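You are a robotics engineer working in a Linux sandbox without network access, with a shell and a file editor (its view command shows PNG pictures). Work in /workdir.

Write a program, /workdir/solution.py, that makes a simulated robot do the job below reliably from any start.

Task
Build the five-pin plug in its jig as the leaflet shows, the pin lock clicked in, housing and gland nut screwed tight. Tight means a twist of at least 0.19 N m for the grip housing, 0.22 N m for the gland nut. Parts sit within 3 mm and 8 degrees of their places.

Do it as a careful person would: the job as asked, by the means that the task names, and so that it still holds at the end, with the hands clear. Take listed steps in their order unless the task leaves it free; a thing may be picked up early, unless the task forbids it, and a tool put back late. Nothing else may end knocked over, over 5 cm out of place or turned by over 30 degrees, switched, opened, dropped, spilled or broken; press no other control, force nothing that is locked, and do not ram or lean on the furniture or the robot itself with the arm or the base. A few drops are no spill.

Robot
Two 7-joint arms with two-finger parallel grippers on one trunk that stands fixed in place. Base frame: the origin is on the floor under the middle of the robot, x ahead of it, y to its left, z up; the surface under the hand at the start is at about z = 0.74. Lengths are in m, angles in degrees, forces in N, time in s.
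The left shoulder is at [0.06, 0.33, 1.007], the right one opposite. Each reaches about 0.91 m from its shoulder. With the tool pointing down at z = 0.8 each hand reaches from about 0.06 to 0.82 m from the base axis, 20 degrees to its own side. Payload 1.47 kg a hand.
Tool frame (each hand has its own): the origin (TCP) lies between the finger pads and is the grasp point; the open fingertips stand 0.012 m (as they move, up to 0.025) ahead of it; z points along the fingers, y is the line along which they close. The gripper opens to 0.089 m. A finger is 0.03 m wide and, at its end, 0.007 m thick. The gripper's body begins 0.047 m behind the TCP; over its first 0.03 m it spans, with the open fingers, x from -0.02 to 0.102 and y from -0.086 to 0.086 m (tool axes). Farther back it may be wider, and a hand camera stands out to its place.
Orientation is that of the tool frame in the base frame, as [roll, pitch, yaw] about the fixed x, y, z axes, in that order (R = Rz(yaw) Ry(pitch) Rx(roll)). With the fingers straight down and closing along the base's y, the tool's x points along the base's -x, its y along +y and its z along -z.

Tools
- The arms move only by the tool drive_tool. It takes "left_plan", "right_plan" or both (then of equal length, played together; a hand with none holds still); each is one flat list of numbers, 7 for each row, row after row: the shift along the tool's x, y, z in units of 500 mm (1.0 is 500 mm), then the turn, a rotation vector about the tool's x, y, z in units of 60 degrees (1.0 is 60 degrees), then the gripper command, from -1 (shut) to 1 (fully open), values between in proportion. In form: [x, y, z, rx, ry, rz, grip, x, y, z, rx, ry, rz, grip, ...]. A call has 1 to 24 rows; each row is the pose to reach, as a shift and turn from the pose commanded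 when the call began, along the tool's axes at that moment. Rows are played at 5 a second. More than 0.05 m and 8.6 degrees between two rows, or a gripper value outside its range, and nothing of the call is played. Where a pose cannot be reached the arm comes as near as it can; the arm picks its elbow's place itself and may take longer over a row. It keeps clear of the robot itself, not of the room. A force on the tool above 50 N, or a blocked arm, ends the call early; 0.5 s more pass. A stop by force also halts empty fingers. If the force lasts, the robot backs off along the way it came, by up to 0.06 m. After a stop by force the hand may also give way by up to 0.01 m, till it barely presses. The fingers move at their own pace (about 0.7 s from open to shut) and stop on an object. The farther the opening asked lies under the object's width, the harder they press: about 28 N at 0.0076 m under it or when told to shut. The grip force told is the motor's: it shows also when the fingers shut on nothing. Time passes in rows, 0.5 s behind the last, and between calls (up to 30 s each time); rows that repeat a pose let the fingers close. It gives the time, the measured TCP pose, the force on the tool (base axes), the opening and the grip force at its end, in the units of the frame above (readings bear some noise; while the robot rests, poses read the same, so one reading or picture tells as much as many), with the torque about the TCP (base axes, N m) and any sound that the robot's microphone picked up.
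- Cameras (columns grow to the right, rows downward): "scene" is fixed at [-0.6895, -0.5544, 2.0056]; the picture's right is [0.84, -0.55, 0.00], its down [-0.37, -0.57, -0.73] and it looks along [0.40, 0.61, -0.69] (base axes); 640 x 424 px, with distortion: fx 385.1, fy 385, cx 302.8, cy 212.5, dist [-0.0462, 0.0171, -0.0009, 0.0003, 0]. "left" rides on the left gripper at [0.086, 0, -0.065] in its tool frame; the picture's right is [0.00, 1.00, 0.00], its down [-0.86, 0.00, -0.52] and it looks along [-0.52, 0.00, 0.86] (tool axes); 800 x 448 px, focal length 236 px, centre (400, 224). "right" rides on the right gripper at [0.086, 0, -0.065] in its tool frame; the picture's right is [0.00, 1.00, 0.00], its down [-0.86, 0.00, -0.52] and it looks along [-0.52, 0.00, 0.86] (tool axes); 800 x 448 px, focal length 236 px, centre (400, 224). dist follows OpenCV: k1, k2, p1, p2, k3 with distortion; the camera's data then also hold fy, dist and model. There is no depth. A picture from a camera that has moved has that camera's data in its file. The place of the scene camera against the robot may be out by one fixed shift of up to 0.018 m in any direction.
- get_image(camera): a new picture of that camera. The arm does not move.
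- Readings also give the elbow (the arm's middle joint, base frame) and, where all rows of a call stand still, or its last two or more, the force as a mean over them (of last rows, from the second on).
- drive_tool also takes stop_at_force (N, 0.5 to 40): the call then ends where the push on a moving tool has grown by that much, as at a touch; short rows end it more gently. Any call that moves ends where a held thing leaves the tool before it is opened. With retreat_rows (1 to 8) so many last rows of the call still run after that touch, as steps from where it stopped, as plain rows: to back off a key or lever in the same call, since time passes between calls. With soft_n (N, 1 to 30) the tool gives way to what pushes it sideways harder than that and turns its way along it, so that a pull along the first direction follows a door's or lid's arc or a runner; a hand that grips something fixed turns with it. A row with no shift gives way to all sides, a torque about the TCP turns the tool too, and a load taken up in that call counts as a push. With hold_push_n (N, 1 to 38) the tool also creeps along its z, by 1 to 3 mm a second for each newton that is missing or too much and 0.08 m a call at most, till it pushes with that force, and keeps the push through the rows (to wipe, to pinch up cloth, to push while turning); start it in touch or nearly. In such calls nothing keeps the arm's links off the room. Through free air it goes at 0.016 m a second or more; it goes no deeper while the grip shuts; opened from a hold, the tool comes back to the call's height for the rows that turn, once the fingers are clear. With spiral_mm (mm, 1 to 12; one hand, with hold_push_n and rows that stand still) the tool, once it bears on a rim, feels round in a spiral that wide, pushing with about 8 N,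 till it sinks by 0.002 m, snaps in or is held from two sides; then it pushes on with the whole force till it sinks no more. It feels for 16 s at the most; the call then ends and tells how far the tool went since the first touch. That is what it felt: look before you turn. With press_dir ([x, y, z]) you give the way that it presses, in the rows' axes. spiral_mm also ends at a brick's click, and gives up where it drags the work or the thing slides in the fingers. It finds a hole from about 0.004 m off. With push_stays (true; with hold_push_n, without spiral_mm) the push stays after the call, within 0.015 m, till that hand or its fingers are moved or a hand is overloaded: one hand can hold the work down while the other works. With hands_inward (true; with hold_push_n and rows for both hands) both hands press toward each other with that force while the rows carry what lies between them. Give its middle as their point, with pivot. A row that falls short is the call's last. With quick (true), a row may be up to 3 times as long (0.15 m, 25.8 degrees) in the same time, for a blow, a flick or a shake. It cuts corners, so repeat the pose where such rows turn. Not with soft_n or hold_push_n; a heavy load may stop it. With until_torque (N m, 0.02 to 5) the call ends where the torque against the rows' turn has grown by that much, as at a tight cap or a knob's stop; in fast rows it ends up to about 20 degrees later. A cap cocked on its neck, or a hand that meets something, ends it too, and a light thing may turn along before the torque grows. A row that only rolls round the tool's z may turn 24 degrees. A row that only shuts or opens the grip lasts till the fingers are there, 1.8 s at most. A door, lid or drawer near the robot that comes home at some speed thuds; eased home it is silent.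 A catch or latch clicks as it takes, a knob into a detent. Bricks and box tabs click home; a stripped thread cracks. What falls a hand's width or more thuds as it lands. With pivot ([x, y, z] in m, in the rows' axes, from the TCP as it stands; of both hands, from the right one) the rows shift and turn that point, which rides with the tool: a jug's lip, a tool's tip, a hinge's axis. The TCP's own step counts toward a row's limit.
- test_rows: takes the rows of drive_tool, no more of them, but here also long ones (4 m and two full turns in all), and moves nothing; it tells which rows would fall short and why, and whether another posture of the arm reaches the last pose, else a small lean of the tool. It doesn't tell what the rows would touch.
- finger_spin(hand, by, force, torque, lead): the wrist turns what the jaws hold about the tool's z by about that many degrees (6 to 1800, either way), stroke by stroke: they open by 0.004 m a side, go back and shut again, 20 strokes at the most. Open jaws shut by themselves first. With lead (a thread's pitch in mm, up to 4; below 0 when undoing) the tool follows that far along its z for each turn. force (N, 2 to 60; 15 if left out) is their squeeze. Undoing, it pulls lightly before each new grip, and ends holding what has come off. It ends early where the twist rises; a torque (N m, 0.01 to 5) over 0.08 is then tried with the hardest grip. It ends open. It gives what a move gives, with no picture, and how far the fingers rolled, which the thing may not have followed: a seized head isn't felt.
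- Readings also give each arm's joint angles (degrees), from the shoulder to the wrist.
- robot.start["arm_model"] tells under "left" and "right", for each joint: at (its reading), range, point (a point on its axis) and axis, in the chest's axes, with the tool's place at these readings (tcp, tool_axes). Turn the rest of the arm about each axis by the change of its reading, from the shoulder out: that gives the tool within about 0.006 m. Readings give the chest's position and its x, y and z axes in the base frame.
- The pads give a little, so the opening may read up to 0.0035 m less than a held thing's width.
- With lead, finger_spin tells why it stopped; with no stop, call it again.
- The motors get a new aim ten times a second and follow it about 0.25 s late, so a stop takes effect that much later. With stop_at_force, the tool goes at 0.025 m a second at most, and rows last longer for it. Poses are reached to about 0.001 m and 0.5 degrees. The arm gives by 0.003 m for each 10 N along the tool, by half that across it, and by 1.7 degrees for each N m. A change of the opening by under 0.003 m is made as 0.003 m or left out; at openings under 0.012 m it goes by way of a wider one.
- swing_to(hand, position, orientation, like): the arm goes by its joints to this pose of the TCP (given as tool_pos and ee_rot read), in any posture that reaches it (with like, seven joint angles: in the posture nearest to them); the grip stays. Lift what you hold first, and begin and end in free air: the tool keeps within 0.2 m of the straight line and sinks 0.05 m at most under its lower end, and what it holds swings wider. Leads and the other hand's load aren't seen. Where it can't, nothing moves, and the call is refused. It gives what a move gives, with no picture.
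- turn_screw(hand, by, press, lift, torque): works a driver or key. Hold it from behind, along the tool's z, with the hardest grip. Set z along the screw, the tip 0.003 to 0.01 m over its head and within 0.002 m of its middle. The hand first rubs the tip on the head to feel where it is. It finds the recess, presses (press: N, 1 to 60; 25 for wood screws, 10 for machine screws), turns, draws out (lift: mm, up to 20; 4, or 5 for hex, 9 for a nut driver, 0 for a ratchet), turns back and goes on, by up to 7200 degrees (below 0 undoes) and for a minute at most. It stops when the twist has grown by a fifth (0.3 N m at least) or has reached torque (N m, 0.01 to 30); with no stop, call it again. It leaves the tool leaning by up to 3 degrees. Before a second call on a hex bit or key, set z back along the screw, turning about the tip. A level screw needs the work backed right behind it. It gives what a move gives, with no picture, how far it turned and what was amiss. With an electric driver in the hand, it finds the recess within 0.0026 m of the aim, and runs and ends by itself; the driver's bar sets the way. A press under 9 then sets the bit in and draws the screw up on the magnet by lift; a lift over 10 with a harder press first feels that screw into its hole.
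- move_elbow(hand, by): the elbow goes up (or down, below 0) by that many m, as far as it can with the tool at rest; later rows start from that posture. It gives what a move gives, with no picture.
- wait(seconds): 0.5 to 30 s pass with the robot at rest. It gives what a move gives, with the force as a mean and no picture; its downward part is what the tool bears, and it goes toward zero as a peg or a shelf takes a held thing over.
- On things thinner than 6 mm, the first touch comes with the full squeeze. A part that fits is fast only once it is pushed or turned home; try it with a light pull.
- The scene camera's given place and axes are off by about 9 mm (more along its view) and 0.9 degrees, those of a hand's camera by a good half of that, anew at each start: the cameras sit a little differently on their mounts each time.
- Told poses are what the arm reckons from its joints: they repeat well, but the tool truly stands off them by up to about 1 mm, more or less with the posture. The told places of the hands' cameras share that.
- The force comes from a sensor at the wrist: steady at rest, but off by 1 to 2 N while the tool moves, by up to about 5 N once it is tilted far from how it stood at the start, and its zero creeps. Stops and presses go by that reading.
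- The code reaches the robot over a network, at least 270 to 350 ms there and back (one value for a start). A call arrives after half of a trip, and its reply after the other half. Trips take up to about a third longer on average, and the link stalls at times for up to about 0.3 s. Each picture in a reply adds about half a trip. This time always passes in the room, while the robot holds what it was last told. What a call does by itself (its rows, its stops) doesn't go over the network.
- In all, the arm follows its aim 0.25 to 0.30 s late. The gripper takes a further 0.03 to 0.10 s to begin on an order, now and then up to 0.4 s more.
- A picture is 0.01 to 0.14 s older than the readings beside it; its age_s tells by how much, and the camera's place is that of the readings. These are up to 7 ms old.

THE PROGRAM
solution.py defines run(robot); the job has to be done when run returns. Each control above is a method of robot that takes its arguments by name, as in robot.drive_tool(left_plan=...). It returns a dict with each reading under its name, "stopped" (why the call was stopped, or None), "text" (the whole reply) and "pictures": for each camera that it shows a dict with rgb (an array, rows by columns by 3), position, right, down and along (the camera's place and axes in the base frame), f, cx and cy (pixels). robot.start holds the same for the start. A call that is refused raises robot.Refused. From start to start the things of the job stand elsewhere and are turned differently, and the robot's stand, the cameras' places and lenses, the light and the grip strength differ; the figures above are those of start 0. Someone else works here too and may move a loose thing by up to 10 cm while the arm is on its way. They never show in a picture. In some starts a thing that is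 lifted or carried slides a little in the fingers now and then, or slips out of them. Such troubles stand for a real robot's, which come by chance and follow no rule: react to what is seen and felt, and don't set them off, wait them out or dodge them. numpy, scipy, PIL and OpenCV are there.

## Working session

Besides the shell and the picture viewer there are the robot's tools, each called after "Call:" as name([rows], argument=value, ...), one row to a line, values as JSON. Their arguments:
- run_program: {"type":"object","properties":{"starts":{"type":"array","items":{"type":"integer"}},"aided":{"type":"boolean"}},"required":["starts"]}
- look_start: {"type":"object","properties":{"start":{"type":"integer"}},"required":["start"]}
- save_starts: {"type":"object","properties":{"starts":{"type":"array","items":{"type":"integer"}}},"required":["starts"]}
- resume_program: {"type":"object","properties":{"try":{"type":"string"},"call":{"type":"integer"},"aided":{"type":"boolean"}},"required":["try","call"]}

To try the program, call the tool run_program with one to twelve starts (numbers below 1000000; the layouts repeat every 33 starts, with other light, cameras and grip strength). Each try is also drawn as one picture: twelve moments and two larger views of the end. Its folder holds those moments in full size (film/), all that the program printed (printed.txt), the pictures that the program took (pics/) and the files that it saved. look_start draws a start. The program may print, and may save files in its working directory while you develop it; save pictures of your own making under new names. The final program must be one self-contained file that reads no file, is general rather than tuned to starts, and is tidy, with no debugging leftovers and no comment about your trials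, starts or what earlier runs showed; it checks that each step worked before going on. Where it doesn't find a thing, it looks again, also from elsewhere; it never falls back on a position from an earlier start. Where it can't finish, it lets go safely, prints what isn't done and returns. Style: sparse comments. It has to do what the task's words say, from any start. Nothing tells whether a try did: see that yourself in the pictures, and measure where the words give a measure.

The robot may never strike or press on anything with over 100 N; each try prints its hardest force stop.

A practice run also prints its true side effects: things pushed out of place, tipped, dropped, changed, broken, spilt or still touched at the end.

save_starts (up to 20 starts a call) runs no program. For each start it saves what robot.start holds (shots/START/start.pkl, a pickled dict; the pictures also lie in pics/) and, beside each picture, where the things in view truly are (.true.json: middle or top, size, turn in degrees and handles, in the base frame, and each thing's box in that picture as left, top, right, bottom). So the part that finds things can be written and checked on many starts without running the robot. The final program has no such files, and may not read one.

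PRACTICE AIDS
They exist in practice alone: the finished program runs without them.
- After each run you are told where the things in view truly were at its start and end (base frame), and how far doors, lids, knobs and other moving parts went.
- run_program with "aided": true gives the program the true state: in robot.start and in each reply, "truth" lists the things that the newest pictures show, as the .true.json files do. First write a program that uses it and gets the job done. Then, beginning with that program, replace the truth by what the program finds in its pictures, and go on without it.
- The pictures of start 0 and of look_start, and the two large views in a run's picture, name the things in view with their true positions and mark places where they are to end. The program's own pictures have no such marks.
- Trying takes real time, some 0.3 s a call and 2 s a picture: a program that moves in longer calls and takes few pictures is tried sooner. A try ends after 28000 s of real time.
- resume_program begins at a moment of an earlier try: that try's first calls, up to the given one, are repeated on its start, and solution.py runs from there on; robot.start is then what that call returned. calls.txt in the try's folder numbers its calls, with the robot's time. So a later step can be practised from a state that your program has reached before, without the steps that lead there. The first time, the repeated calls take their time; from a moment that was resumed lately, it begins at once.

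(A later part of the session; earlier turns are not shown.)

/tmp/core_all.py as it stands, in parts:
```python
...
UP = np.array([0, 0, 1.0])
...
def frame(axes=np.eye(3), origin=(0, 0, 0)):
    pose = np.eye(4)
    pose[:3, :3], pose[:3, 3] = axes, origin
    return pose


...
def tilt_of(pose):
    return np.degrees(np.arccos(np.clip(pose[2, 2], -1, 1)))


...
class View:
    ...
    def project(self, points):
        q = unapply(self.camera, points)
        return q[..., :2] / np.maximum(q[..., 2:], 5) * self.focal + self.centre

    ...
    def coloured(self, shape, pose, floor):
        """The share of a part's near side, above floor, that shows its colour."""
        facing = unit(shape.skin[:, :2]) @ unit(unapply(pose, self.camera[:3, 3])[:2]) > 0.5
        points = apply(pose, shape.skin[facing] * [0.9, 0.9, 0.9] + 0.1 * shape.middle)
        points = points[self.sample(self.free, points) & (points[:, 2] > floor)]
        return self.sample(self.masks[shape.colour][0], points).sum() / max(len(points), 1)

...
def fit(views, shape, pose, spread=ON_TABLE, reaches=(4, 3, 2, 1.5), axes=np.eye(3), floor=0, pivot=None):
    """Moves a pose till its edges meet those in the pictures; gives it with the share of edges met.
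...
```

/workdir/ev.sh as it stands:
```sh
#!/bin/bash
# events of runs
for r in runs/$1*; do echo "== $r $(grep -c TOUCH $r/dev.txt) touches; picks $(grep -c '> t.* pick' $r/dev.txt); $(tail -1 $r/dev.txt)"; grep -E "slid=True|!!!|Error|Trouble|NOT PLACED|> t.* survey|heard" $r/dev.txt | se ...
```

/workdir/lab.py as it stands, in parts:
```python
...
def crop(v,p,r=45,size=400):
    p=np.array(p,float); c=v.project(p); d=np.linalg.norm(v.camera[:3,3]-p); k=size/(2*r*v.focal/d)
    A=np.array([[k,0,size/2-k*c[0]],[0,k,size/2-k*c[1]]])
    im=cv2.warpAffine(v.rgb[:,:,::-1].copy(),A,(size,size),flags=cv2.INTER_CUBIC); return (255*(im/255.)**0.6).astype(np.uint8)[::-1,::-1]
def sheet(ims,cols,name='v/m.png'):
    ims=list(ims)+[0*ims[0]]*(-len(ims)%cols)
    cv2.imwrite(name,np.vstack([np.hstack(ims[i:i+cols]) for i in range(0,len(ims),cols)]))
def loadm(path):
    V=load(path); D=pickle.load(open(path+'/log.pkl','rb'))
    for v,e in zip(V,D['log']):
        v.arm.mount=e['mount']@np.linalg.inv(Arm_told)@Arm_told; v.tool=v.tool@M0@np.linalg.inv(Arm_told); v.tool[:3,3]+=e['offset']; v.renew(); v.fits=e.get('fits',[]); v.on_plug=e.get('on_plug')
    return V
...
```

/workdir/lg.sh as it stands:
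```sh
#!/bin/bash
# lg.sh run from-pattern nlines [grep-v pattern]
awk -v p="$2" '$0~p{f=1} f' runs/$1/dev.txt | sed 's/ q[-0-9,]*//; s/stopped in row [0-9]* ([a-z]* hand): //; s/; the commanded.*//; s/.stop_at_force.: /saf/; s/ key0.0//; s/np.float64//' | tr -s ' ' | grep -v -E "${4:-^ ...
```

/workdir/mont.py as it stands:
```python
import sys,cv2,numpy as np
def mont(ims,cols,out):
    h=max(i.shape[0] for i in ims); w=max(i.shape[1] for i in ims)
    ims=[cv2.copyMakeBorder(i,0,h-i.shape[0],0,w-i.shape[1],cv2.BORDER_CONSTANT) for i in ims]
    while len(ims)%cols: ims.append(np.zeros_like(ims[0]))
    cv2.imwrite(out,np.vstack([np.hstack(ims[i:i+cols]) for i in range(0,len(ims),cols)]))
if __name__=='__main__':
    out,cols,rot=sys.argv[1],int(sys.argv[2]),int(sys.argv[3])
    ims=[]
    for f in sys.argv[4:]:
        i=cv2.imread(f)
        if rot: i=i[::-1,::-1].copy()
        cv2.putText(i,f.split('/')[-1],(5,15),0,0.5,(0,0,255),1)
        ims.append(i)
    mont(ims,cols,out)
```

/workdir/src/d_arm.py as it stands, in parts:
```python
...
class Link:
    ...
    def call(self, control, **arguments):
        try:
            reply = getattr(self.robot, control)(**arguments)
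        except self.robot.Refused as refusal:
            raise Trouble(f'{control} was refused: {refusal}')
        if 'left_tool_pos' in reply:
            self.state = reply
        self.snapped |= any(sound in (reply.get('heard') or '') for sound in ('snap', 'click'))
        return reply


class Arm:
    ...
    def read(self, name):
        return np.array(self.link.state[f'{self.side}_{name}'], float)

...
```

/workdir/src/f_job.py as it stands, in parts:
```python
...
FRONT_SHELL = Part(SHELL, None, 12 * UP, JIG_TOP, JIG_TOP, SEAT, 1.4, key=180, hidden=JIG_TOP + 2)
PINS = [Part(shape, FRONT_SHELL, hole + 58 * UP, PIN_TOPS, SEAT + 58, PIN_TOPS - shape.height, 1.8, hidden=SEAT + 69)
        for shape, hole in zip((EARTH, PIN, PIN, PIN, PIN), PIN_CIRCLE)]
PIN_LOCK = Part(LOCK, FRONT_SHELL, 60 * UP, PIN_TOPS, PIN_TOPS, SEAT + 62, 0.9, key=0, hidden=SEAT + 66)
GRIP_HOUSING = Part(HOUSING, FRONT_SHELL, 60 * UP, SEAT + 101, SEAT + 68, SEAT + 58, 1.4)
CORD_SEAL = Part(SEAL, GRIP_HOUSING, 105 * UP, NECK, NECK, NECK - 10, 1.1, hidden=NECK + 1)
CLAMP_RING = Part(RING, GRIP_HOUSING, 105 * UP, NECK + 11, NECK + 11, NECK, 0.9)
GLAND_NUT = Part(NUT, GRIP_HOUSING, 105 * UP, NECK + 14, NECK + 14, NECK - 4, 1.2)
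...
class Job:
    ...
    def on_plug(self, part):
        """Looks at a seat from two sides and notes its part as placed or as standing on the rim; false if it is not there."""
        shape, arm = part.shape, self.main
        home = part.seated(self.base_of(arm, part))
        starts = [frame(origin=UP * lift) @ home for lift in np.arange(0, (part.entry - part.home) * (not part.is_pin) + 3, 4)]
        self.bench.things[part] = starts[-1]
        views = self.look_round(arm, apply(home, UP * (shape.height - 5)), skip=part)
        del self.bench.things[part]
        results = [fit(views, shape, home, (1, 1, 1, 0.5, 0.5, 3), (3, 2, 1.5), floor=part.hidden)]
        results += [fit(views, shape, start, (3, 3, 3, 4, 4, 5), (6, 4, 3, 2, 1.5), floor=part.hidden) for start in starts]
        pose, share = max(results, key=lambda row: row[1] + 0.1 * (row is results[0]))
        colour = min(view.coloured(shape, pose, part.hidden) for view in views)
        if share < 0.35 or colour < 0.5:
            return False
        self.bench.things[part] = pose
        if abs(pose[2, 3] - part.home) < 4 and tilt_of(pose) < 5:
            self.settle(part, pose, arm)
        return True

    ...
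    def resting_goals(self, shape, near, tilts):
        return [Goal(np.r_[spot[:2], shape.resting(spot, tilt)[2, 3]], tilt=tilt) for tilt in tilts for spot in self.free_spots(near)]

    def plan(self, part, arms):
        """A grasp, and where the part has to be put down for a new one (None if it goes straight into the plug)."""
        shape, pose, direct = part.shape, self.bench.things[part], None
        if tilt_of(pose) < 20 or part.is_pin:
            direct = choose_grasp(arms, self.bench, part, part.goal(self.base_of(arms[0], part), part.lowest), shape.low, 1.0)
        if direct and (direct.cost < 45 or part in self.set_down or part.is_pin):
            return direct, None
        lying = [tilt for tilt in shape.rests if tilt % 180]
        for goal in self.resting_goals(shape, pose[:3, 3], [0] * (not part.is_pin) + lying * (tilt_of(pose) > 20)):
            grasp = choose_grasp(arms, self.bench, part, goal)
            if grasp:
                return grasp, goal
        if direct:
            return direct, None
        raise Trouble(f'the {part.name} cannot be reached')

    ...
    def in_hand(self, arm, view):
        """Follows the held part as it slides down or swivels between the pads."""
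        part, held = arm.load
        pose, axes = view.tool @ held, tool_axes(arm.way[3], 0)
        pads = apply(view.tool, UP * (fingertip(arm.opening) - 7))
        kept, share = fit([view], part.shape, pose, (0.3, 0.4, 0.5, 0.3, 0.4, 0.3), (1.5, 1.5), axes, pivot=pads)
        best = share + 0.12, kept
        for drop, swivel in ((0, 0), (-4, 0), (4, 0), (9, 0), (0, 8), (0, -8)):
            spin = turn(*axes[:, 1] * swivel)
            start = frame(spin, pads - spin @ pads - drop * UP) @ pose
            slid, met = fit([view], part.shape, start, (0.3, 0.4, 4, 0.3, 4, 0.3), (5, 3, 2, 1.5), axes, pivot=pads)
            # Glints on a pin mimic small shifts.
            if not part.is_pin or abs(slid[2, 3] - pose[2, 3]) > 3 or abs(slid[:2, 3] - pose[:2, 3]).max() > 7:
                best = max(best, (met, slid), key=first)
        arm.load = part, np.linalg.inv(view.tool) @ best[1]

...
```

Call:
run_program(starts=[1,5,6,8], aided=true)

```text
start 1: the program ran to its end; ended at 821 s after 400 calls; force stops 0; side effects: none; picture: runs/024_start1/film.png
truly, at the start (base frame, m): front shell middle [0.734, 0.049, 0.774], turned 21.0 degrees; brass pin middle [0.7, 0.27, 0.783], turned -90.0 degrees; brass pin middle [0.7, 0.24, 0.783], turned -90.0 degrees; green-banded earth pin middle [0.7, 0.21, 0.785], turned -90.0 degrees; brass pin middle [0.7, 0.18, 0.783], turned -90.0 degrees; brass pin middle [0.7, 0.15, 0.783], turned -90.0 degrees; cord seal middle [0.759, -0.334, 0.75], turned -8.0 degrees; clamp ring middle [0.432, -0.06, 0.747], turned -161.0 degrees; pin lock middle [0.667, -0.264, 0.76], turned -149.0 degrees; grip housing middle [0.421, -0.283, 0.766], turned -163.0 degrees; gland nut middle [0.617, 0.135,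 0.756], turned 125.0 degrees
truly, at the end (base frame, m): front shell middle [0.628, 0.0, 0.786], turned -89.0 degrees; brass pin middle [0.626, 0.014, 0.797], turned -95.0 degrees; brass pin middle [0.643, 0.009, 0.797], turned -61.0 degrees; green-banded earth pin middle [0.615, 0.0, 0.795], turned -41.0 degrees; brass pin middle [0.643, -0.009, 0.797], turned -94.0 degrees; brass pin middle [0.626, -0.014, 0.797], turned -71.0 degrees; cord seal middle [0.759, -0.334, 0.75], turned -8.0 degrees; clamp ring middle [0.432, -0.06, 0.747], turned -161.0 degrees; pin lock middle [0.63, 0.0, 0.833], turned -90.0 degrees; grip housing middle [0.421, -0.283, 0.766], turned -163.0 degrees; gland nut middle [0.617, 0.135, 0.756], turned 125.0 degrees; leaflet middle [0.902, 0.042, 0.873], turned -87.0 degrees
While putting in the front shell: the front shell slipped out of the fingers
While putting in the pin lock: the pin lock slipped out of the fingers
(tilt_of(pose) > 20)):
                                                                                 ~~~~~~^~~~~~~~~~~~~~~~~~~~~~
TypeError: can't multiply sequence by non-int of type 'numpy.bool'

start 5: the program ran to its end; ended at 544 s after 261 calls; force stops 0; side effects: none; picture: runs/024_start5/film.png
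truly, at the start (base frame, m): front shell middle [0.575, 0.182, 0.774], turned -47.0 degrees; brass pin middle [0.7, 0.27, 0.783], turned -90.0 degrees; brass pin middle [0.7, 0.24, 0.783], turned -90.0 degrees; green-banded earth pin middle [0.7, 0.21, 0.785], turned -90.0 degrees; brass pin middle [0.7, 0.18, 0.783], turned -90.0 degrees; brass pin middle [0.7, 0.15, 0.783], turned -90.0 degrees; cord seal middle [0.696, 0.071, 0.75], turned 35.0 degrees; clamp ring middle [0.629, -0.324, 0.747], turned -172.0 degrees; pin lock middle [0.703, -0.109, 0.76], turned 84.0 degrees; grip housing middle [0.585, -0.141, 0.766], turned 178.0 degrees; gland nut middle [0.672, -0.218, 0.756], turned 28.0 degrees; two-way adapter middle [0.568, 0.871, 0.749], turned 10.0 degrees
truly, at the end (base frame, m): front shell middle [0.628, 0.0, 0.786], turned -89.0 degrees; brass pin middle [0.625, 0.015, 0.797], turned -84.0 degrees; brass pin middle [0.642, 0.009, 0.797], turned -89.0 degrees; green-banded earth pin middle [0.615, 0.0, 0.794], turned -40.0 degrees; brass pin middle [0.642, -0.009, 0.797], turned -76.0 degrees; brass pin middle [0.625, -0.014, 0.797], turned -47.0 degrees; cord seal middle [0.696, 0.071, 0.75], turned 35.0 degrees; clamp ring middle [0.629, -0.324, 0.747], turned -172.0 degrees; pin lock middle [0.63, 0.0, 0.833], turned -90.0 degrees; grip housing middle [0.585, -0.139, 0.766], turned 156.0 degrees; gland nut middle [0.672, -0.218, 0.756], turned 28.0 degrees; leaflet middle [0.899, -0.087, 0.873], turned -90.0 degrees
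(tilt_of(pose) > 20)):
                                                                                 ~~~~~~^~~~~~~~~~~~~~~~~~~~~~
TypeError: can't multiply sequence by non-int of type 'numpy.bool'

start 6: the program ran to its end; ended at 113 s after 58 calls; force stops 0; side effects: none; picture: runs/024_start6/film.png
truly, at the start (base frame, m): front shell middle [0.782, -0.07, 0.774], turned 119.0 degrees; brass pin middle [0.75, 0.32, 0.783], turned -90.0 degrees; brass pin middle [0.75, 0.29, 0.783], turned -90.0 degrees; green-banded earth pin middle [0.75, 0.26, 0.785], turned -90.0 degrees; brass pin middle [0.75, 0.23, 0.783], turned -90.0 degrees; brass pin middle [0.75, 0.2, 0.783], turned -90.0 degrees; cord seal middle [0.657, -0.088, 0.75], turned -31.0 degrees; clamp ring middle [0.629, -0.272, 0.747], turned -99.0 degrees; pin lock middle [0.538, -0.08, 0.76], turned 100.0 degrees; grip housing middle [0.698, -0.214, 0.766], turned 95.0 degrees; gland nut middle [0.644, 0.207, 0.756], turned 85.0 degrees
truly, at the end (base frame, m): front shell middle [0.782, -0.07, 0.774], turned 119.0 degrees; brass pin middle [0.75, 0.32, 0.783], turned -90.0 degrees; brass pin middle [0.75, 0.29, 0.783], turned -90.0 degrees; green-banded earth pin middle [0.75, 0.26, 0.785], turned -90.0 degrees; brass pin middle [0.75, 0.23, 0.783], turned -90.0 degrees; brass pin middle [0.75, 0.2, 0.783], turned -90.0 degrees; cord seal middle [0.657, -0.088, 0.75], turned -31.0 degrees; clamp ring middle [0.629, -0.272, 0.747], turned -99.0 degrees; pin lock middle [0.538, -0.08, 0.76], turned 100.0 degrees; grip housing middle [0.698, -0.214, 0.766], turned 95.0 degrees; gland nut middle [0.644, 0.207, 0.756], turned 85.0 degrees; leaflet middle [0.962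, 0.029, 0.873], turned -86.0 degrees; scrap tray middle [0.69, -0.63, 0.755], turned -90.0 degrees
(tilt_of(pose) > 20)):
                                                                                 ~~~~~~^~~~~~~~~~~~~~~~~~~~~~
TypeError: can't multiply sequence by non-int of type 'numpy.bool'

start 8: the program ran to its end; ended at 549 s after 265 calls; force stops 0; side effects: none; picture: runs/024_start8/film.png
truly, at the start (base frame, m): front shell middle [0.48, -0.052, 0.774], turned -173.0 degrees; brass pin middle [0.7, 0.17, 0.783], turned -90.0 degrees; brass pin middle [0.7, 0.14, 0.783], turned -90.0 degrees; green-banded earth pin middle [0.7, 0.11, 0.785], turned -90.0 degrees; brass pin middle [0.7, 0.08, 0.783], turned -90.0 degrees; brass pin middle [0.7, 0.05, 0.783], turned -90.0 degrees; cord seal middle [0.659, 0.009, 0.75], turned -37.0 degrees; clamp ring middle [0.506, -0.15, 0.747], turned 162.0 degrees; pin lock middle [0.481, -0.437, 0.76], turned -173.0 degrees; grip housing middle [0.592, -0.27, 0.766], turned 111.0 degrees; gland nut middle [0.756, -0.197, 0.756], turned 36.0 degrees; two-way adapter middle [0.568, 0.771, 0.749], turned 10.0 degrees
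truly, at the end (base frame, m): front shell middle [0.628, -0.1, 0.786], turned -91.0 degrees; brass pin middle [0.626, -0.085, 0.797], turned -100.0 degrees; brass pin middle [0.643, -0.091, 0.797], turned -41.0 degrees; green-banded earth pin middle [0.615, -0.1, 0.795], turned -39.0 degrees; brass pin middle [0.642, -0.109, 0.797], turned -126.0 degrees; brass pin middle [0.625, -0.114, 0.797], turned -45.0 degrees; cord seal middle [0.659, 0.009, 0.75], turned -37.0 degrees; clamp ring middle [0.506, -0.15, 0.747], turned 162.0 degrees; pin lock middle [0.63, -0.1, 0.833], turned -91.0 degrees; grip housing middle [0.592, -0.27, 0.766], turned 111.0 degrees; gland nut middle [0.756, -0.197, 0.756], turned 36.0 degrees; leaflet middle [0.914, -0.148, 0.873], turned -93.0 degrees; two-way adapter middle [0.568, 0.771, 0.749], turned 10.0 degrees
(tilt_of(pose) > 20)):
                                                                                 ~~~~~~^~~~~~~~~~~~~~~~~~~~~~
TypeError: can't multiply sequence by non-int of type 'numpy.bool'
```

```bash
cd /workdir && python - <<'E'
def sub(p,*pairs):
    s=open(p).read()
    for a,b in pairs:
        assert s.count(a)==1,(p,a,s.count(a))
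        s=s.replace(a,b)
    open(p,'w').write(s)
sub('src/f_job.py',("""        lying = [tilt for tilt in shape.rests if tilt % 180]
        for goal in self.resting_goals(shape, pose[:3, 3], [0] * (not part.is_pin) + lying * (tilt_of(pose) > 20)):
""","""        tilts = [tilt for tilt in sorted(shape.rests) if tilt == 0 or (tilt < 180 and tilt_of(pose) > 20)]
        for goal in self.resting_goals(shape, pose[:3, 3], tilts):
"""))
sub('src/d_arm.py',("""        self.snapped |= any(sound in (reply.get('heard') or '') for sound in ('snap', 'click'))
""","""        self.snapped |= 'snap' in (reply.get('heard') or '')
"""))
E
./ev.sh 024 20 | cut -c1-170; grep -h MOUNT runs/024_start1/dev.txt
cat > t4.py <<'E'
from lab import *
ORDER=[FRONT_SHELL,*PINS,PIN_LOCK,GRIP_HOUSING,CORD_SEAL,CLAMP_RING,GLAND_NUT]
def test(views,part,home):
    shape=part.shape
    starts = [frame(origin=UP * lift) @ home for lift in np.arange(0, (part.entry - part.home) * (not part.is_pin) + 3, 4)]
    results = [fit(views, shape, home, (1, 1, 1, 0.5, 0.5, 3), (3, 2, 1.5), floor=part.hidden)]
    results += [fit(views, shape, start, (3, 3, 3, 4, 4, 5), (6, 4, 3, 2, 1.5), floor=part.hidden) for start in starts]
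    pose, share = max(results, key=lambda row: row[1] + 0.1 * (row is results[0]))
    colour = min(view.coloured(shape, pose, part.hidden) for view in views)
    return f'{share:.2f}/{colour:.2f}/{pose[2,3]-part.home:.1f}/{tilt_of(pose):.0f}'
for r in sorted(glob.glob('runs/'+sys.argv[1]+'*')):
    V=loadm(r); P=[(i,v.on_plug) for i,v in enumerate(V) if v.on_plug]
    homes={o[0]:o[3] for i,o in P}
    pres=[];ab=[]
    for i,(k,found,placed,home) in P:
        (pres if placed else ab).append(f'{k}:'+test(V[i-1:i+1],ORDER[k],home))
        if placed and k+1 in homes: ab.append(f'{k+1}:'+test(V[i-1:i+1],ORDER[k+1],homes[k+1]))
    print(r[5:],'present',*pres); print('      absent',*ab)
E
python t4.py 024
```

```text
== runs/024_start1 25 touches; picks 10; real 292
 > t7.7 survey 
!!! While putting in the front shell: the front shell slipped out of the fingers
 > ONPLUG front shell False NOT PLACED
 > t159.1 survey 
 > INHAND brass pin slid=True before err[-1.6 -1.2 8.9] tt 0 after err[-1.3 -0.9 0.1] tt 0 d[ 0.2 -0.4 8.8] r0.3 shares 0.46 0.74
!!! While putting in the pin lock: the pin lock slipped out of the fingers
 > ONPLUG pin lock False NOT PLACED
 > t707.3 survey 
TypeError: can't multiply sequence by non-int of type 'numpy.bool'
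== runs/024_start5 5 touches; picks 8; real 195
 > t7.4 survey 
TypeError: can't multiply sequence by non-int of type 'numpy.bool'
== runs/024_start6 0 touches; picks 1; real 45
 > t7.8 survey 
TypeError: can't multiply sequence by non-int of type 'numpy.bool'
== runs/024_start8 4 touches; picks 10; real 200
 > t7.4 survey 
TypeError: can't multiply sequence by non-int of type 'numpy.bool'
  > MOUNT 6 [-6.57  7.55 -9.38] [ 0.28 -0.44  0.05] [628.66   0.12 739.55] 0.22
  > MOUNT 10 [-6.45  7.88 -9.36] [ 0.38 -0.49  0.14] [628.68   0.13 739.49] 0.13
  > MOUNT 6 [ 4.35  5.35 -8.36] [-0.27 -0.25  0.1 ] [628.26  -0.72 739.46] -0.08
  > MOUNT 10 [ 4.17  5.75 -8.24] [-0.13 -0.17 -0.16] [628.23  -0.77 739.35] 0.16
024_start1 present 0:0.79/1.00/1.4/0 1:0.79/1.00/0.1/0 2:0.67/1.00/-0.2/0 3:0.71/1.00/-0.2/3 4:0.78/1.00/0.3/0 5:0.80/1.00/-0.1/0 6:0.60/1.00/0.7/0
      absent 0:0.28/0.00/-0.3/0 1:0.50/0.12/-3.2/3 2:0.39/0.00/-0.9/0 3:0.24/0.00/-0.5/0 4:0.37/0.00/-0.0/0 5:0.34/0.00/-0.5/0 6:0.53/0.14/-0.0/0 6:0.49/0.09/-0.2/0
024_start5 present 0:0.81/1.00/1.5/0 1:0.69/1.00/0.1/0 2:0.71/1.00/-0.1/0 3:0.58/1.00/0.3/0 4:0.66/1.00/0.3/0 5:0.80/1.00/0.1/0 6:0.64/1.00/0.5/0
      absent 1:0.33/0.30/-1.1/0 2:0.41/0.00/-0.2/0 3:0.22/0.00/0.2/0 4:0.32/0.00/0.4/0 5:0.33/0.00/-1.6/0 6:0.48/0.23/0.0/0
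024_start6 present
      absent
024_start8 present 0:0.79/1.00/0.9/0 1:0.71/1.00/-0.2/0 2:0.64/1.00/-0.3/0 3:0.63/1.00/-0.2/0 4:0.78/1.00/-0.3/0 5:0.80/1.00/-0.2/0 6:0.66/1.00/-0.2/0
      absent 1:0.28/0.00/-0.3/0 2:0.35/0.00/-1.1/0 3:0.13/0.00/-0.2/0 4:0.29/0.00/-0.4/0 5:0.20/0.00/-0.1/0 6:0.47/0.17/0.5/0
```

```bash
cd /workdir && sed -i 's/if share < 0.35 or colour < 0.5:/if share < 0.3 or colour < 0.7:/; s/((0, 0), (-4, 0), (4, 0), (9, 0), (0, 8), (0, -8))/((0, 0), (-4, 0), (4, 0), (8, 0), (12, 0), (16, 0), (0, 8), (0, -8))/' src/f_job.py
```

```text
(no output)
```

Call:
run_program(starts=[1,5,6,8,9,15], aided=true)

```text
start 1: the program ran to its end; ended at 1216 s after 520 calls; force stops 0; side effects: none; picture: runs/025_start1/film.png
truly, at the start (base frame, m): front shell middle [0.734, 0.049, 0.774], turned 21.0 degrees; brass pin middle [0.7, 0.27, 0.783], turned -90.0 degrees; brass pin middle [0.7, 0.24, 0.783], turned -90.0 degrees; green-banded earth pin middle [0.7, 0.21, 0.785], turned -90.0 degrees; brass pin middle [0.7, 0.18, 0.783], turned -90.0 degrees; brass pin middle [0.7, 0.15, 0.783], turned -90.0 degrees; cord seal middle [0.759, -0.334, 0.75], turned -8.0 degrees; clamp ring middle [0.432, -0.06, 0.747], turned -161.0 degrees; pin lock middle [0.667, -0.264, 0.76], turned -149.0 degrees; grip housing middle [0.421, -0.283, 0.766], turned -163.0 degrees; gland nut middle [0.617, 0.135, 0.756], turned 125.0 degrees
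truly, at the end (base frame, m): front shell middle [0.628, 0.0, 0.786], turned -90.0 degrees; clamp ring middle [0.63, -0.001, 0.914], turned -162.0 degrees; grip housing middle [0.63, 0.0, 0.855], turned 134.0 degrees; gland nut middle [0.63, 0.0, 0.909], turned 106.0 degrees; scrap tray middle [0.64, -0.68, 0.755], turned -90.0 degrees
While putting in the grip housing: the grip housing slipped out of the fingers
While putting in the gland nut: the gland nut slipped out of the fingers

start 5: the program ran to its end; ended at 979 s after 401 calls; force stops 0; side effects: none; picture: runs/025_start5/film.png
truly, at the start (base frame, m): front shell middle [0.575, 0.182, 0.774], turned -47.0 degrees; brass pin middle [0.7, 0.27, 0.783], turned -90.0 degrees; brass pin middle [0.7, 0.24, 0.783], turned -90.0 degrees; green-banded earth pin middle [0.7, 0.21, 0.785], turned -90.0 degrees; brass pin middle [0.7, 0.18, 0.783], turned -90.0 degrees; brass pin middle [0.7, 0.15, 0.783], turned -90.0 degrees; cord seal middle [0.696, 0.071, 0.75], turned 35.0 degrees; clamp ring middle [0.629, -0.324, 0.747], turned -172.0 degrees; pin lock middle [0.703, -0.109, 0.76], turned 84.0 degrees; grip housing middle [0.585, -0.141, 0.766], turned 178.0 degrees; gland nut middle [0.672, -0.218, 0.756], turned 28.0 degrees; two-way adapter middle [0.568, 0.871, 0.749], turned 10.0 degrees
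truly, at the end (base frame, m): front shell middle [0.628, -0.001, 0.786], turned -91.0 degrees; cord seal middle [0.63, -0.001, 0.908], turned -32.0 degrees; grip housing middle [0.63, -0.001, 0.855], turned 66.0 degrees; gland nut middle [0.63, -0.001, 0.909], turned 35.0 degrees; scrap tray middle [0.64, -0.68, 0.755], turned -90.0 degrees

start 6: the program ran to its end; ended at 563 s after 284 calls; force stops 0; side effects: none; picture: runs/025_start6/film.png
truly, at the start (base frame, m): front shell middle [0.782, -0.07, 0.774], turned 119.0 degrees; brass pin middle [0.75, 0.32, 0.783], turned -90.0 degrees; brass pin middle [0.75, 0.29, 0.783], turned -90.0 degrees; green-banded earth pin middle [0.75, 0.26, 0.785], turned -90.0 degrees; brass pin middle [0.75, 0.23, 0.783], turned -90.0 degrees; brass pin middle [0.75, 0.2, 0.783], turned -90.0 degrees; cord seal middle [0.657, -0.088, 0.75], turned -31.0 degrees; clamp ring middle [0.629, -0.272, 0.747], turned -99.0 degrees; pin lock middle [0.538, -0.08, 0.76], turned 100.0 degrees; grip housing middle [0.698, -0.214, 0.766], turned 95.0 degrees; gland nut middle [0.644, 0.207, 0.756], turned 85.0 degrees
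truly, at the end (base frame, m): front shell middle [0.678, 0.05, 0.786], turned -90.0 degrees; brass pin middle [0.75, 0.32, 0.783], turned -90.0 degrees; brass pin middle [0.75, 0.29, 0.783], turned -90.0 degrees; green-banded earth pin middle [0.653, 0.202, 0.746], turned -85.0 degrees; brass pin middle [0.75, 0.23, 0.783], turned -90.0 degrees; brass pin middle [0.75, 0.2, 0.783], turned -90.0 degrees; cord seal middle [0.657, -0.088, 0.75], turned -31.0 degrees; clamp ring middle [0.629, -0.272, 0.747], turned -99.0 degrees; pin lock middle [0.538, -0.08, 0.76], turned 100.0 degrees; grip housing middle [0.698, -0.214, 0.766], turned 95.0 degrees; gland nut middle [0.649, 0.228, 0.756], turned 74.0 degrees; scrap tray middle [0.69, -0.63, 0.755], turned -90.0 degrees
While putting in the earth pin: the earth pin slipped out of the fingers
While putting in the earth pin: the earth pin cannot be reached
While putting in the earth pin: the earth pin cannot be reached
While putting in the earth pin: the earth pin cannot be reached
While putting in the earth pin: the earth pin cannot be reached
While putting in the earth pin: the earth pin cannot be reached
Not done: putting in the earth pin, putting in the brass pin, putting in the brass pin, putting in the brass pin, putting in the brass pin, putting in the pin lock, clicking the pin lock in, putting in the grip housing, tightening the grip housing, putting in the cord seal, putting in the clamp ring, putting in the gland nut, tightening the gland nut

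start 8: the program ran to its end; ended at 907 s after 396 calls; force stops 0; side effects: none; picture: runs/025_start8/film.png
truly, at the start (base frame, m): front shell middle [0.48, -0.052, 0.774], turned -173.0 degrees; brass pin middle [0.7, 0.17, 0.783], turned -90.0 degrees; brass pin middle [0.7, 0.14, 0.783], turned -90.0 degrees; green-banded earth pin middle [0.7, 0.11, 0.785], turned -90.0 degrees; brass pin middle [0.7, 0.08, 0.783], turned -90.0 degrees; brass pin middle [0.7, 0.05, 0.783], turned -90.0 degrees; cord seal middle [0.659, 0.009, 0.75], turned -37.0 degrees; clamp ring middle [0.506, -0.15, 0.747], turned 162.0 degrees; pin lock middle [0.481, -0.437, 0.76], turned -173.0 degrees; grip housing middle [0.592, -0.27, 0.766], turned 111.0 degrees; gland nut middle [0.756, -0.197, 0.756], turned 36.0 degrees; two-way adapter middle [0.568, 0.771, 0.749], turned 10.0 degrees
truly, at the end (base frame, m): front shell middle [0.628, -0.1, 0.786], turned -89.0 degrees; brass pin middle [0.625, -0.086, 0.797], turned -90.0 degrees; brass pin middle [0.642, -0.091, 0.797], turned -37.0 degrees; green-banded earth pin middle [0.615, -0.101, 0.794], turned -36.0 degrees; brass pin middle [0.643, -0.109, 0.797], turned -122.0 degrees; brass pin middle [0.626, -0.115, 0.797], turned -41.0 degrees; cord seal middle [0.63, -0.1, 0.908], turned -36.0 degrees; clamp ring middle [0.63, -0.1, 0.914], turned 162.0 degrees; pin lock middle [0.63, -0.1, 0.833], turned -90.0 degrees; grip housing middle [0.63, -0.1, 0.855], turned -89.0 degrees; gland nut middle [0.63, -0.1, 0.909], turned 18.0 degrees; two-way adapter middle [0.568, 0.771, 0.749], turned 10.0 degrees

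start 9: the program ran to its end; ended at 1461 s after 679 calls; force stops 0; side effects: none; picture: runs/025_start9/film.png
truly, at the start (base frame, m): front shell middle [0.509, 0.094, 0.774], turned -71.0 degrees; brass pin middle [0.7, 0.22, 0.783], turned -90.0 degrees; brass pin middle [0.7, 0.19, 0.783], turned -90.0 degrees; green-banded earth pin middle [0.7, 0.16, 0.785], turned -90.0 degrees; brass pin middle [0.7, 0.13, 0.783], turned -90.0 degrees; brass pin middle [0.7, 0.1, 0.783], turned -90.0 degrees; cord seal middle [0.505, -0.403, 0.75], turned -139.0 degrees; clamp ring middle [0.549, -0.23, 0.747], turned -166.0 degrees; pin lock middle [0.719, -0.319, 0.76], turned 112.0 degrees; grip housing middle [0.675, -0.46, 0.766], turned -20.0 degrees; gland nut middle [0.75, 0.017, 0.756], turned 176.0 degrees; two-way adapter middle [0.568, 0.821, 0.749], turned 10.0 degrees; leaflet middle [0.916, -0.057, 0.873], turned -90.0 degrees
truly, at the end (base frame, m): front shell middle [0.628, -0.05, 0.786], turned -90.0 degrees; clamp ring middle [0.629, -0.05, 0.914], turned -146.0 degrees; grip housing middle [0.63, -0.05, 0.855], turned 125.0 degrees; gland nut middle [0.63, -0.05, 0.909], turned 152.0 degrees; two-way adapter middle [0.568, 0.821, 0.749], turned 10.0 degrees; scrap tray middle [0.64, -0.73, 0.755], turned -90.0 degrees
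While putting in the brass pin: the brass pin slipped out of the fingers
While putting in the grip housing: the grip housing could not be put in

start 15: the program ran to its end; ended at 802 s after 386 calls; force stops 0; side effects: none; picture: runs/025_start15/film.png
truly, at the start (base frame, m): front shell middle [0.523, 0.015, 0.774], turned -103.0 degrees; brass pin middle [0.75, 0.27, 0.783], turned -90.0 degrees; brass pin middle [0.75, 0.24, 0.783], turned -90.0 degrees; green-banded earth pin middle [0.75, 0.21, 0.785], turned -90.0 degrees; brass pin middle [0.75, 0.18, 0.783], turned -90.0 degrees; brass pin middle [0.75, 0.15, 0.783], turned -90.0 degrees; cord seal middle [0.682, 0.109, 0.75], turned -45.0 degrees; clamp ring middle [0.629, -0.091, 0.747], turned -14.0 degrees; pin lock middle [0.606, -0.242, 0.76], turned -114.0 degrees; grip housing middle [0.78, 0.047, 0.766], turned 71.0 degrees; gland nut middle [0.696, -0.348, 0.756], turned -172.0 degrees
truly, at the end (base frame, m): front shell middle [0.678, 0.0, 0.786], turned -90.0 degrees; brass pin middle [0.676, 0.014, 0.797], turned -111.0 degrees; brass pin middle [0.693, 0.009, 0.797], turned -31.0 degrees; green-banded earth pin middle [0.665, 0.0, 0.794], turned -31.0 degrees; brass pin middle [0.676, -0.014, 0.797], turned -31.0 degrees; cord seal middle [0.682, 0.109, 0.75], turned -45.0 degrees; clamp ring middle [0.629, -0.091, 0.747], turned -14.0 degrees; pin lock middle [0.68, 0.0, 0.833], turned -90.0 degrees; grip housing middle [0.78, 0.047, 0.766], turned 71.0 degrees; gland nut middle [0.696, -0.348, 0.756], turned -172.0 degrees
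While putting in the grip housing: the grip housing cannot be reached
While putting in the grip housing: the grip housing cannot be reached
While putting in the grip housing: the grip housing cannot be reached
While putting in the grip housing: the grip housing cannot be reached
While putting in the grip housing: the grip housing cannot be reached
While putting in the grip housing: the grip housing cannot be reached
Not done: putting in the grip housing, tightening the grip housing, putting in the cord seal, putting in the clamp ring, putting in the gland nut, tightening the gland nut
```

```bash
cd /workdir && cat src/[a-z]_*.py > v/fallback1.py; ./ev.sh 025 22 | grep -v "survey" | cut -c1-170 | awk '!s[$0]++'; ./lg.sh 025_start9 '=== grip housing' 60 '^ *\. t|fit |colour'
```

```text
== runs/025_start1 13 touches; picks 16; real 496
 > INHAND brass pin slid=True before err[-1.6 0.1 6.2] tt 1 after err[-1.6 -0.5 0.3] tt 1 d[0. 0.6 5.9] r0.1 shares 0.46 0.76
!!! While putting in the grip housing: the grip housing slipped out of the fingers
 > ONPLUG grip housing False NOT PLACED
 > INHAND grip housing slid=True before err[-1.8 0.8 1.2] tt 1 after err[-1.8 0.7 -1.3] tt 1 d[-2.3 0.1 1.1] r-0.6 shares 0.59 0.73
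 > INHAND grip housing slid=True before err[-0.9 0.7 -0.2] tt 0 after err[-1. 0.6 2.9] tt 0 d[-0.2 0. -3. ] r0.1 shares 0.46 0.62
!!! While putting in the gland nut: the gland nut slipped out of the fingers
 > ONPLUG gland nut False NOT PLACED
== runs/025_start15 3 touches; picks 13; real 297
!!! While putting in the grip housing: the grip housing cannot be reached
!!! Not done: putting in the grip housing, tightening the grip housing, putting in the cord seal, putting in the clamp ring, putting in the gland nut, tightening the glan
== runs/025_start5 9 touches; picks 12; real 410
== runs/025_start6 2 touches; picks 8; real 215
 . t235.7 l drive n9 [ 684.3 95.4 935.4 -223.2 -0.3] F[0.1, -0.2, -0.3] Mz0.0 w2.4 g0.0 {'heard': 'thud'} stopped in row 8 (left hand): the held thing left the tool; the 
!!! While putting in the earth pin: the earth pin slipped out of the fingers
 > ONPLUG earth pin False NOT PLACED
!!! While putting in the earth pin: the earth pin cannot be reached
!!! Not done: putting in the earth pin, putting in the brass pin, putting in the brass pin, putting in the brass pin, putting in the brass pin, putting in the pin lock, c
== runs/025_start8 9 touches; picks 12; real 383
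== runs/025_start9 23 touches; picks 26; real 579
 . t369.1 l drive n7 [ 647.3 -16.9 923.1 -270. 0.3] F[-0.7, -0.1, 0.9] Mz0.0 w0.0 g22.6 {'heard': 'thud'} stopped in row 7 (left hand): the held thing left the tool; the 
!!! While putting in the brass pin: the brass pin slipped out of the fingers
 > ONPLUG brass pin False NOT PLACED
 > INHAND grip housing slid=True before err[0.6 0.4 0.9] key5.1 tt 100 after err[-0.7 0.6 -1.1] key5.5 tt 100 d[-1.3 0.2 2. ] r6.0 shares 0.29 0.53
 > INHAND grip housing slid=True before err[ 0.3 -0.2 0.4] key57.9 tt 100 after err[-1. -0.2 -1.7] key58.0 tt 100 d[-1.2 0.2 2.1] r7.6 shares 0.26 0.39
 > INHAND grip housing slid=True before err[0.6 0.1 0.5] key58.1 tt 99 after err[-0.6 0.1 -1.1] key58.2 tt 99 d[-1.2 0.2 1.6] r6.3 shares 0.36 0.48
!!! While putting in the grip housing: the grip housing could not be put in
 > t663.6 put_in =========== grip housing
 > t663.6 pick grip housing [ 626. -442. 775.] tilt 99
 grasp grip housing: None 0.0s
 grasp grip housing: None 0.0s
 grasp grip housing: None 0.0s
 grasp grip housing: ('right', array([ 686.2, -463.6, 773.3, -200. , 0. ]), (0.1), array([ 580., -340., 775.]), 99.4) 0.0s
 grasp grip housing: None 0.0s
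 grasp grip housing: None 0.0s
 grasp grip housing: None 0.0s
 grasp grip housing: ('right', array([ 687.1, -463.8, 774.1, -199.9, 0. ]), (0.1), array([ 600., -340., 775.]), 99.4) 0.0s
 > t681.7 put_down grip housing [ 600. -340. 775.] tilt 99.4
 > INHAND grip housing slid=True before err[0.6 0.4 0.9] key5.1 truetilt 100 after err[-0.7 0.6 -1.1] key5.5 truetilt 100 d[-1.3 0.2 2. ] r6.0 shares 0.29 0.53
 > t690.8 pick grip housing [ 600. -340. 775.] tilt 99
 grasp grip housing: None 0.0s
 grasp grip housing: None 0.0s
 grasp grip housing: None 0.0s
 grasp grip housing: ('right', array([ 660. , -361.8, 773.3, -199.4, 0. ]), (0.2), array([ 660., -220., 775.]), 99.4) 0.0s
 grasp grip housing: None 0.0s
 grasp grip housing: None 0.0s
 grasp grip housing: None 0.0s
 grasp grip housing: ('right', array([ 658.2, -365.4, 774. , -198.2, 0. ]), (0.2), array([ 660., -220., 775.]), 99.4) 0.0s
 > t708.0 put_down grip housing [ 660. -220. 775.] tilt 99.4
 > INHAND grip housing slid=False before err[0.1 0.2 1. ] key54.9 truetilt 99 after err[-0.1 0.2 1.2] key55.0 truetilt 99 d[-0.2 0. -0.1] r-0.0 shares 0.41 0.42
 > t717.4 pick grip housing [ 661. -220. 775.] tilt 99
 grasp grip housing: None 0.0s
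 grasp grip housing: None 0.0s
 grasp grip housing: None 0.0s
 grasp grip housing: ('right', array([ 723.9, -231.1, 773.3, -189.9, 0. ]), (0.2), array([ 600., -340., 775.]), 99.4) 0.0s
 grasp grip housing: None 0.0s
 grasp grip housing: None 0.0s
 grasp grip housing: None 0.0s
 grasp grip housing: ('right', array([ 723.6, -232.1, 774. , -189.4, 0. ]), (0.2), array([ 600., -340., 775.]), 99.4) 0.0s
 > t734.5 put_down grip housing [ 600. -340. 775.] tilt 99.4
 > INHAND grip housing slid=False before err[ 0.8 -0.2 1.4] key57.9 truetilt 100 after err[ 0.8 -0.2 1.2] key58.0 truetilt 100 d[-0. 0. 0.2] r-0.2 shares 0.37 0.46
 > t745.1 pick grip housing [ 601. -340. 775.] tilt 99
 grasp grip housing: None 0.0s
 grasp grip housing: None 0.0s
 grasp grip housing: None 0.0s
 grasp grip housing: ('right', array([ 663.9, -351. , 773.3, -190. , 0. ]), (0.1), array([ 660., -220., 775.]), 99.4) 0.0s
 grasp grip housing: None 0.0s
 grasp grip housing: None 0.0s
 grasp grip housing: None 0.0s
 grasp grip housing: ('right', array([ 659.8, -350.2, 773.8, -190.1, 0. ]), (0.1), array([ 660., -220., 775.]), 99.4) 0.0s
 > t762.6 put_down grip housing [ 660. -220. 775.] tilt 99.4
 > INHAND grip housing slid=False before err[1.1 0. 0.5] key57.7 truetilt 99 after err[ 1.1 -0. 0.4] key57.8 truetilt 99 d[0.1 0.1 0.1] r-0.1 shares 0.46 0.45
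 > t772.9 pick grip housing [ 660. -220. 775.] tilt 99
 grasp grip housing: None 0.0s
 grasp grip housing: None 0.0s
 grasp grip housing: None 0.0s
 grasp grip housing: ('right', array([ 723.2, -231.6, 773.3, -190.1, 0. ]), (0.2), array([ 600., -340., 775.]), 99.4) 0.0s
 grasp grip housing: None 0.0s
 grasp grip housing: None 0.0s
 grasp grip housing: None 0.0s
 grasp grip housing: ('right', array([ 722.2, -231.3, 773.7, -190. , 0. ]), (0.2), array([ 600., -340., 775.]), 99.4) 0.0s
 > t790.6 put_down grip housing [ 600. -340. 775.] tilt 99.4
 > INHAND grip housing slid=False before err[0.2 0.5 1.4] key57.8 truetilt 100 after err[-0.1 0.5 1.6] key57.9 truetilt 100 d[-0.3 0.1 -0.2] r0.1 shares 0.36 0.41
 > t799.5 pick grip housing [ 600. -341. 775.] tilt 99
 grasp grip housing: None 0.0s
 grasp grip housing: None 0.0s
 grasp grip housing: None 0.0s
```

```bash
cd /workdir && ./lg.sh 025_start6 'slipped' 40 '^ *\. t|colour|grasp' | head -14; ./lg.sh 025_start15 '=== grip housing' 12 '^ *\. t|fit |colour'; cat > t5.py <<'E'
from lab import *
ims=[]
for r,p in (('025_start6',[660,210,745]),('025_start15',[780,47,766])):
    V=loadm('runs/'+r)
    vs=sorted(V[-24:],key=lambda v:np.linalg.norm(v.project(np.array(p,float))-v.centre)+np.linalg.norm(v.camera[:3,3]-p))
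    ims+=[crop(v,p,150,500) for v in (vs[0],vs[4])]
    print([(t['name'],t['centre'],t['yaw'],t['tilt']) for t in vs[0].truth if t['name'] in('leaflet','gland nut','grip housing','green-banded earth pin')])
sheet(ims,2)
E
python t5.py
```

```text
!!! While putting in the earth pin: the earth pin slipped out of the fingers
 > t237.2 recover 
 > t238.7 put_in =========== earth pin
 > t238.7 on_plug earth pin
 fit earth pin v2 #33 share 0.34 at [665. 49.8 752.8] moved [-0.6 -0.1 -2.2] tilt 0.1 x-179.8 err[ 12. -152.2 46.3] key-73.5 truetilt 86
 fit earth pin v2 #33 share 0.43 at [668.8 52.7 750.9] moved [ 0.6 1.8 -4.2] tilt 4.1 x-179.8 err[ 13.2 -150.3 44.3] key-73.4 truetilt 86
 > ONPLUG earth pin False NOT PLACED
 brass 2 1 [3. 3.] 0.02
 > t260.6 survey 
 > t291.2 pick earth pin [693. 200. 744.] tilt 86
!!! While putting in the earth pin: the earth pin cannot be reached
 > t291.2 recover 
 > t294.9 put_in =========== earth pin
 > t294.9 on_plug earth pin
 > t523.0 put_in =========== grip housing
 > t523.0 pick grip housing [765. -3. 775.] tilt 99
 grasp grip housing: None 0.0s
 grasp grip housing: None 0.0s
 grasp grip housing: None 0.0s
 grasp grip housing: None 0.0s
 grasp grip housing: None 0.0s
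 grasp grip housing: None 0.0s
!!! While putting in the grip housing: the grip housing cannot be reached
 > t523.0 recover 
 > t525.2 put_in =========== grip housing
 > t525.2 on_plug grip housing
[('green-banded earth pin', [0.653, 0.202, 0.746], -85.0, 86), ('grip housing', [0.698, -0.214, 0.766], 95.0, 99), ('gland nut', [0.649, 0.228, 0.756], 74.0, 0), ('leaflet', [0.962, 0.029, 0.873], -86.0, 0)]
[('green-banded earth pin', [0.665, 0.0, 0.794], -31.0, 0), ('grip housing', [0.78, 0.047, 0.766], 71.0, 99), ('gland nut', [0.696, -0.348, 0.756], -172.0, 0), ('leaflet', [0.941, 0.005, 0.873], -89.0, 0)]
```

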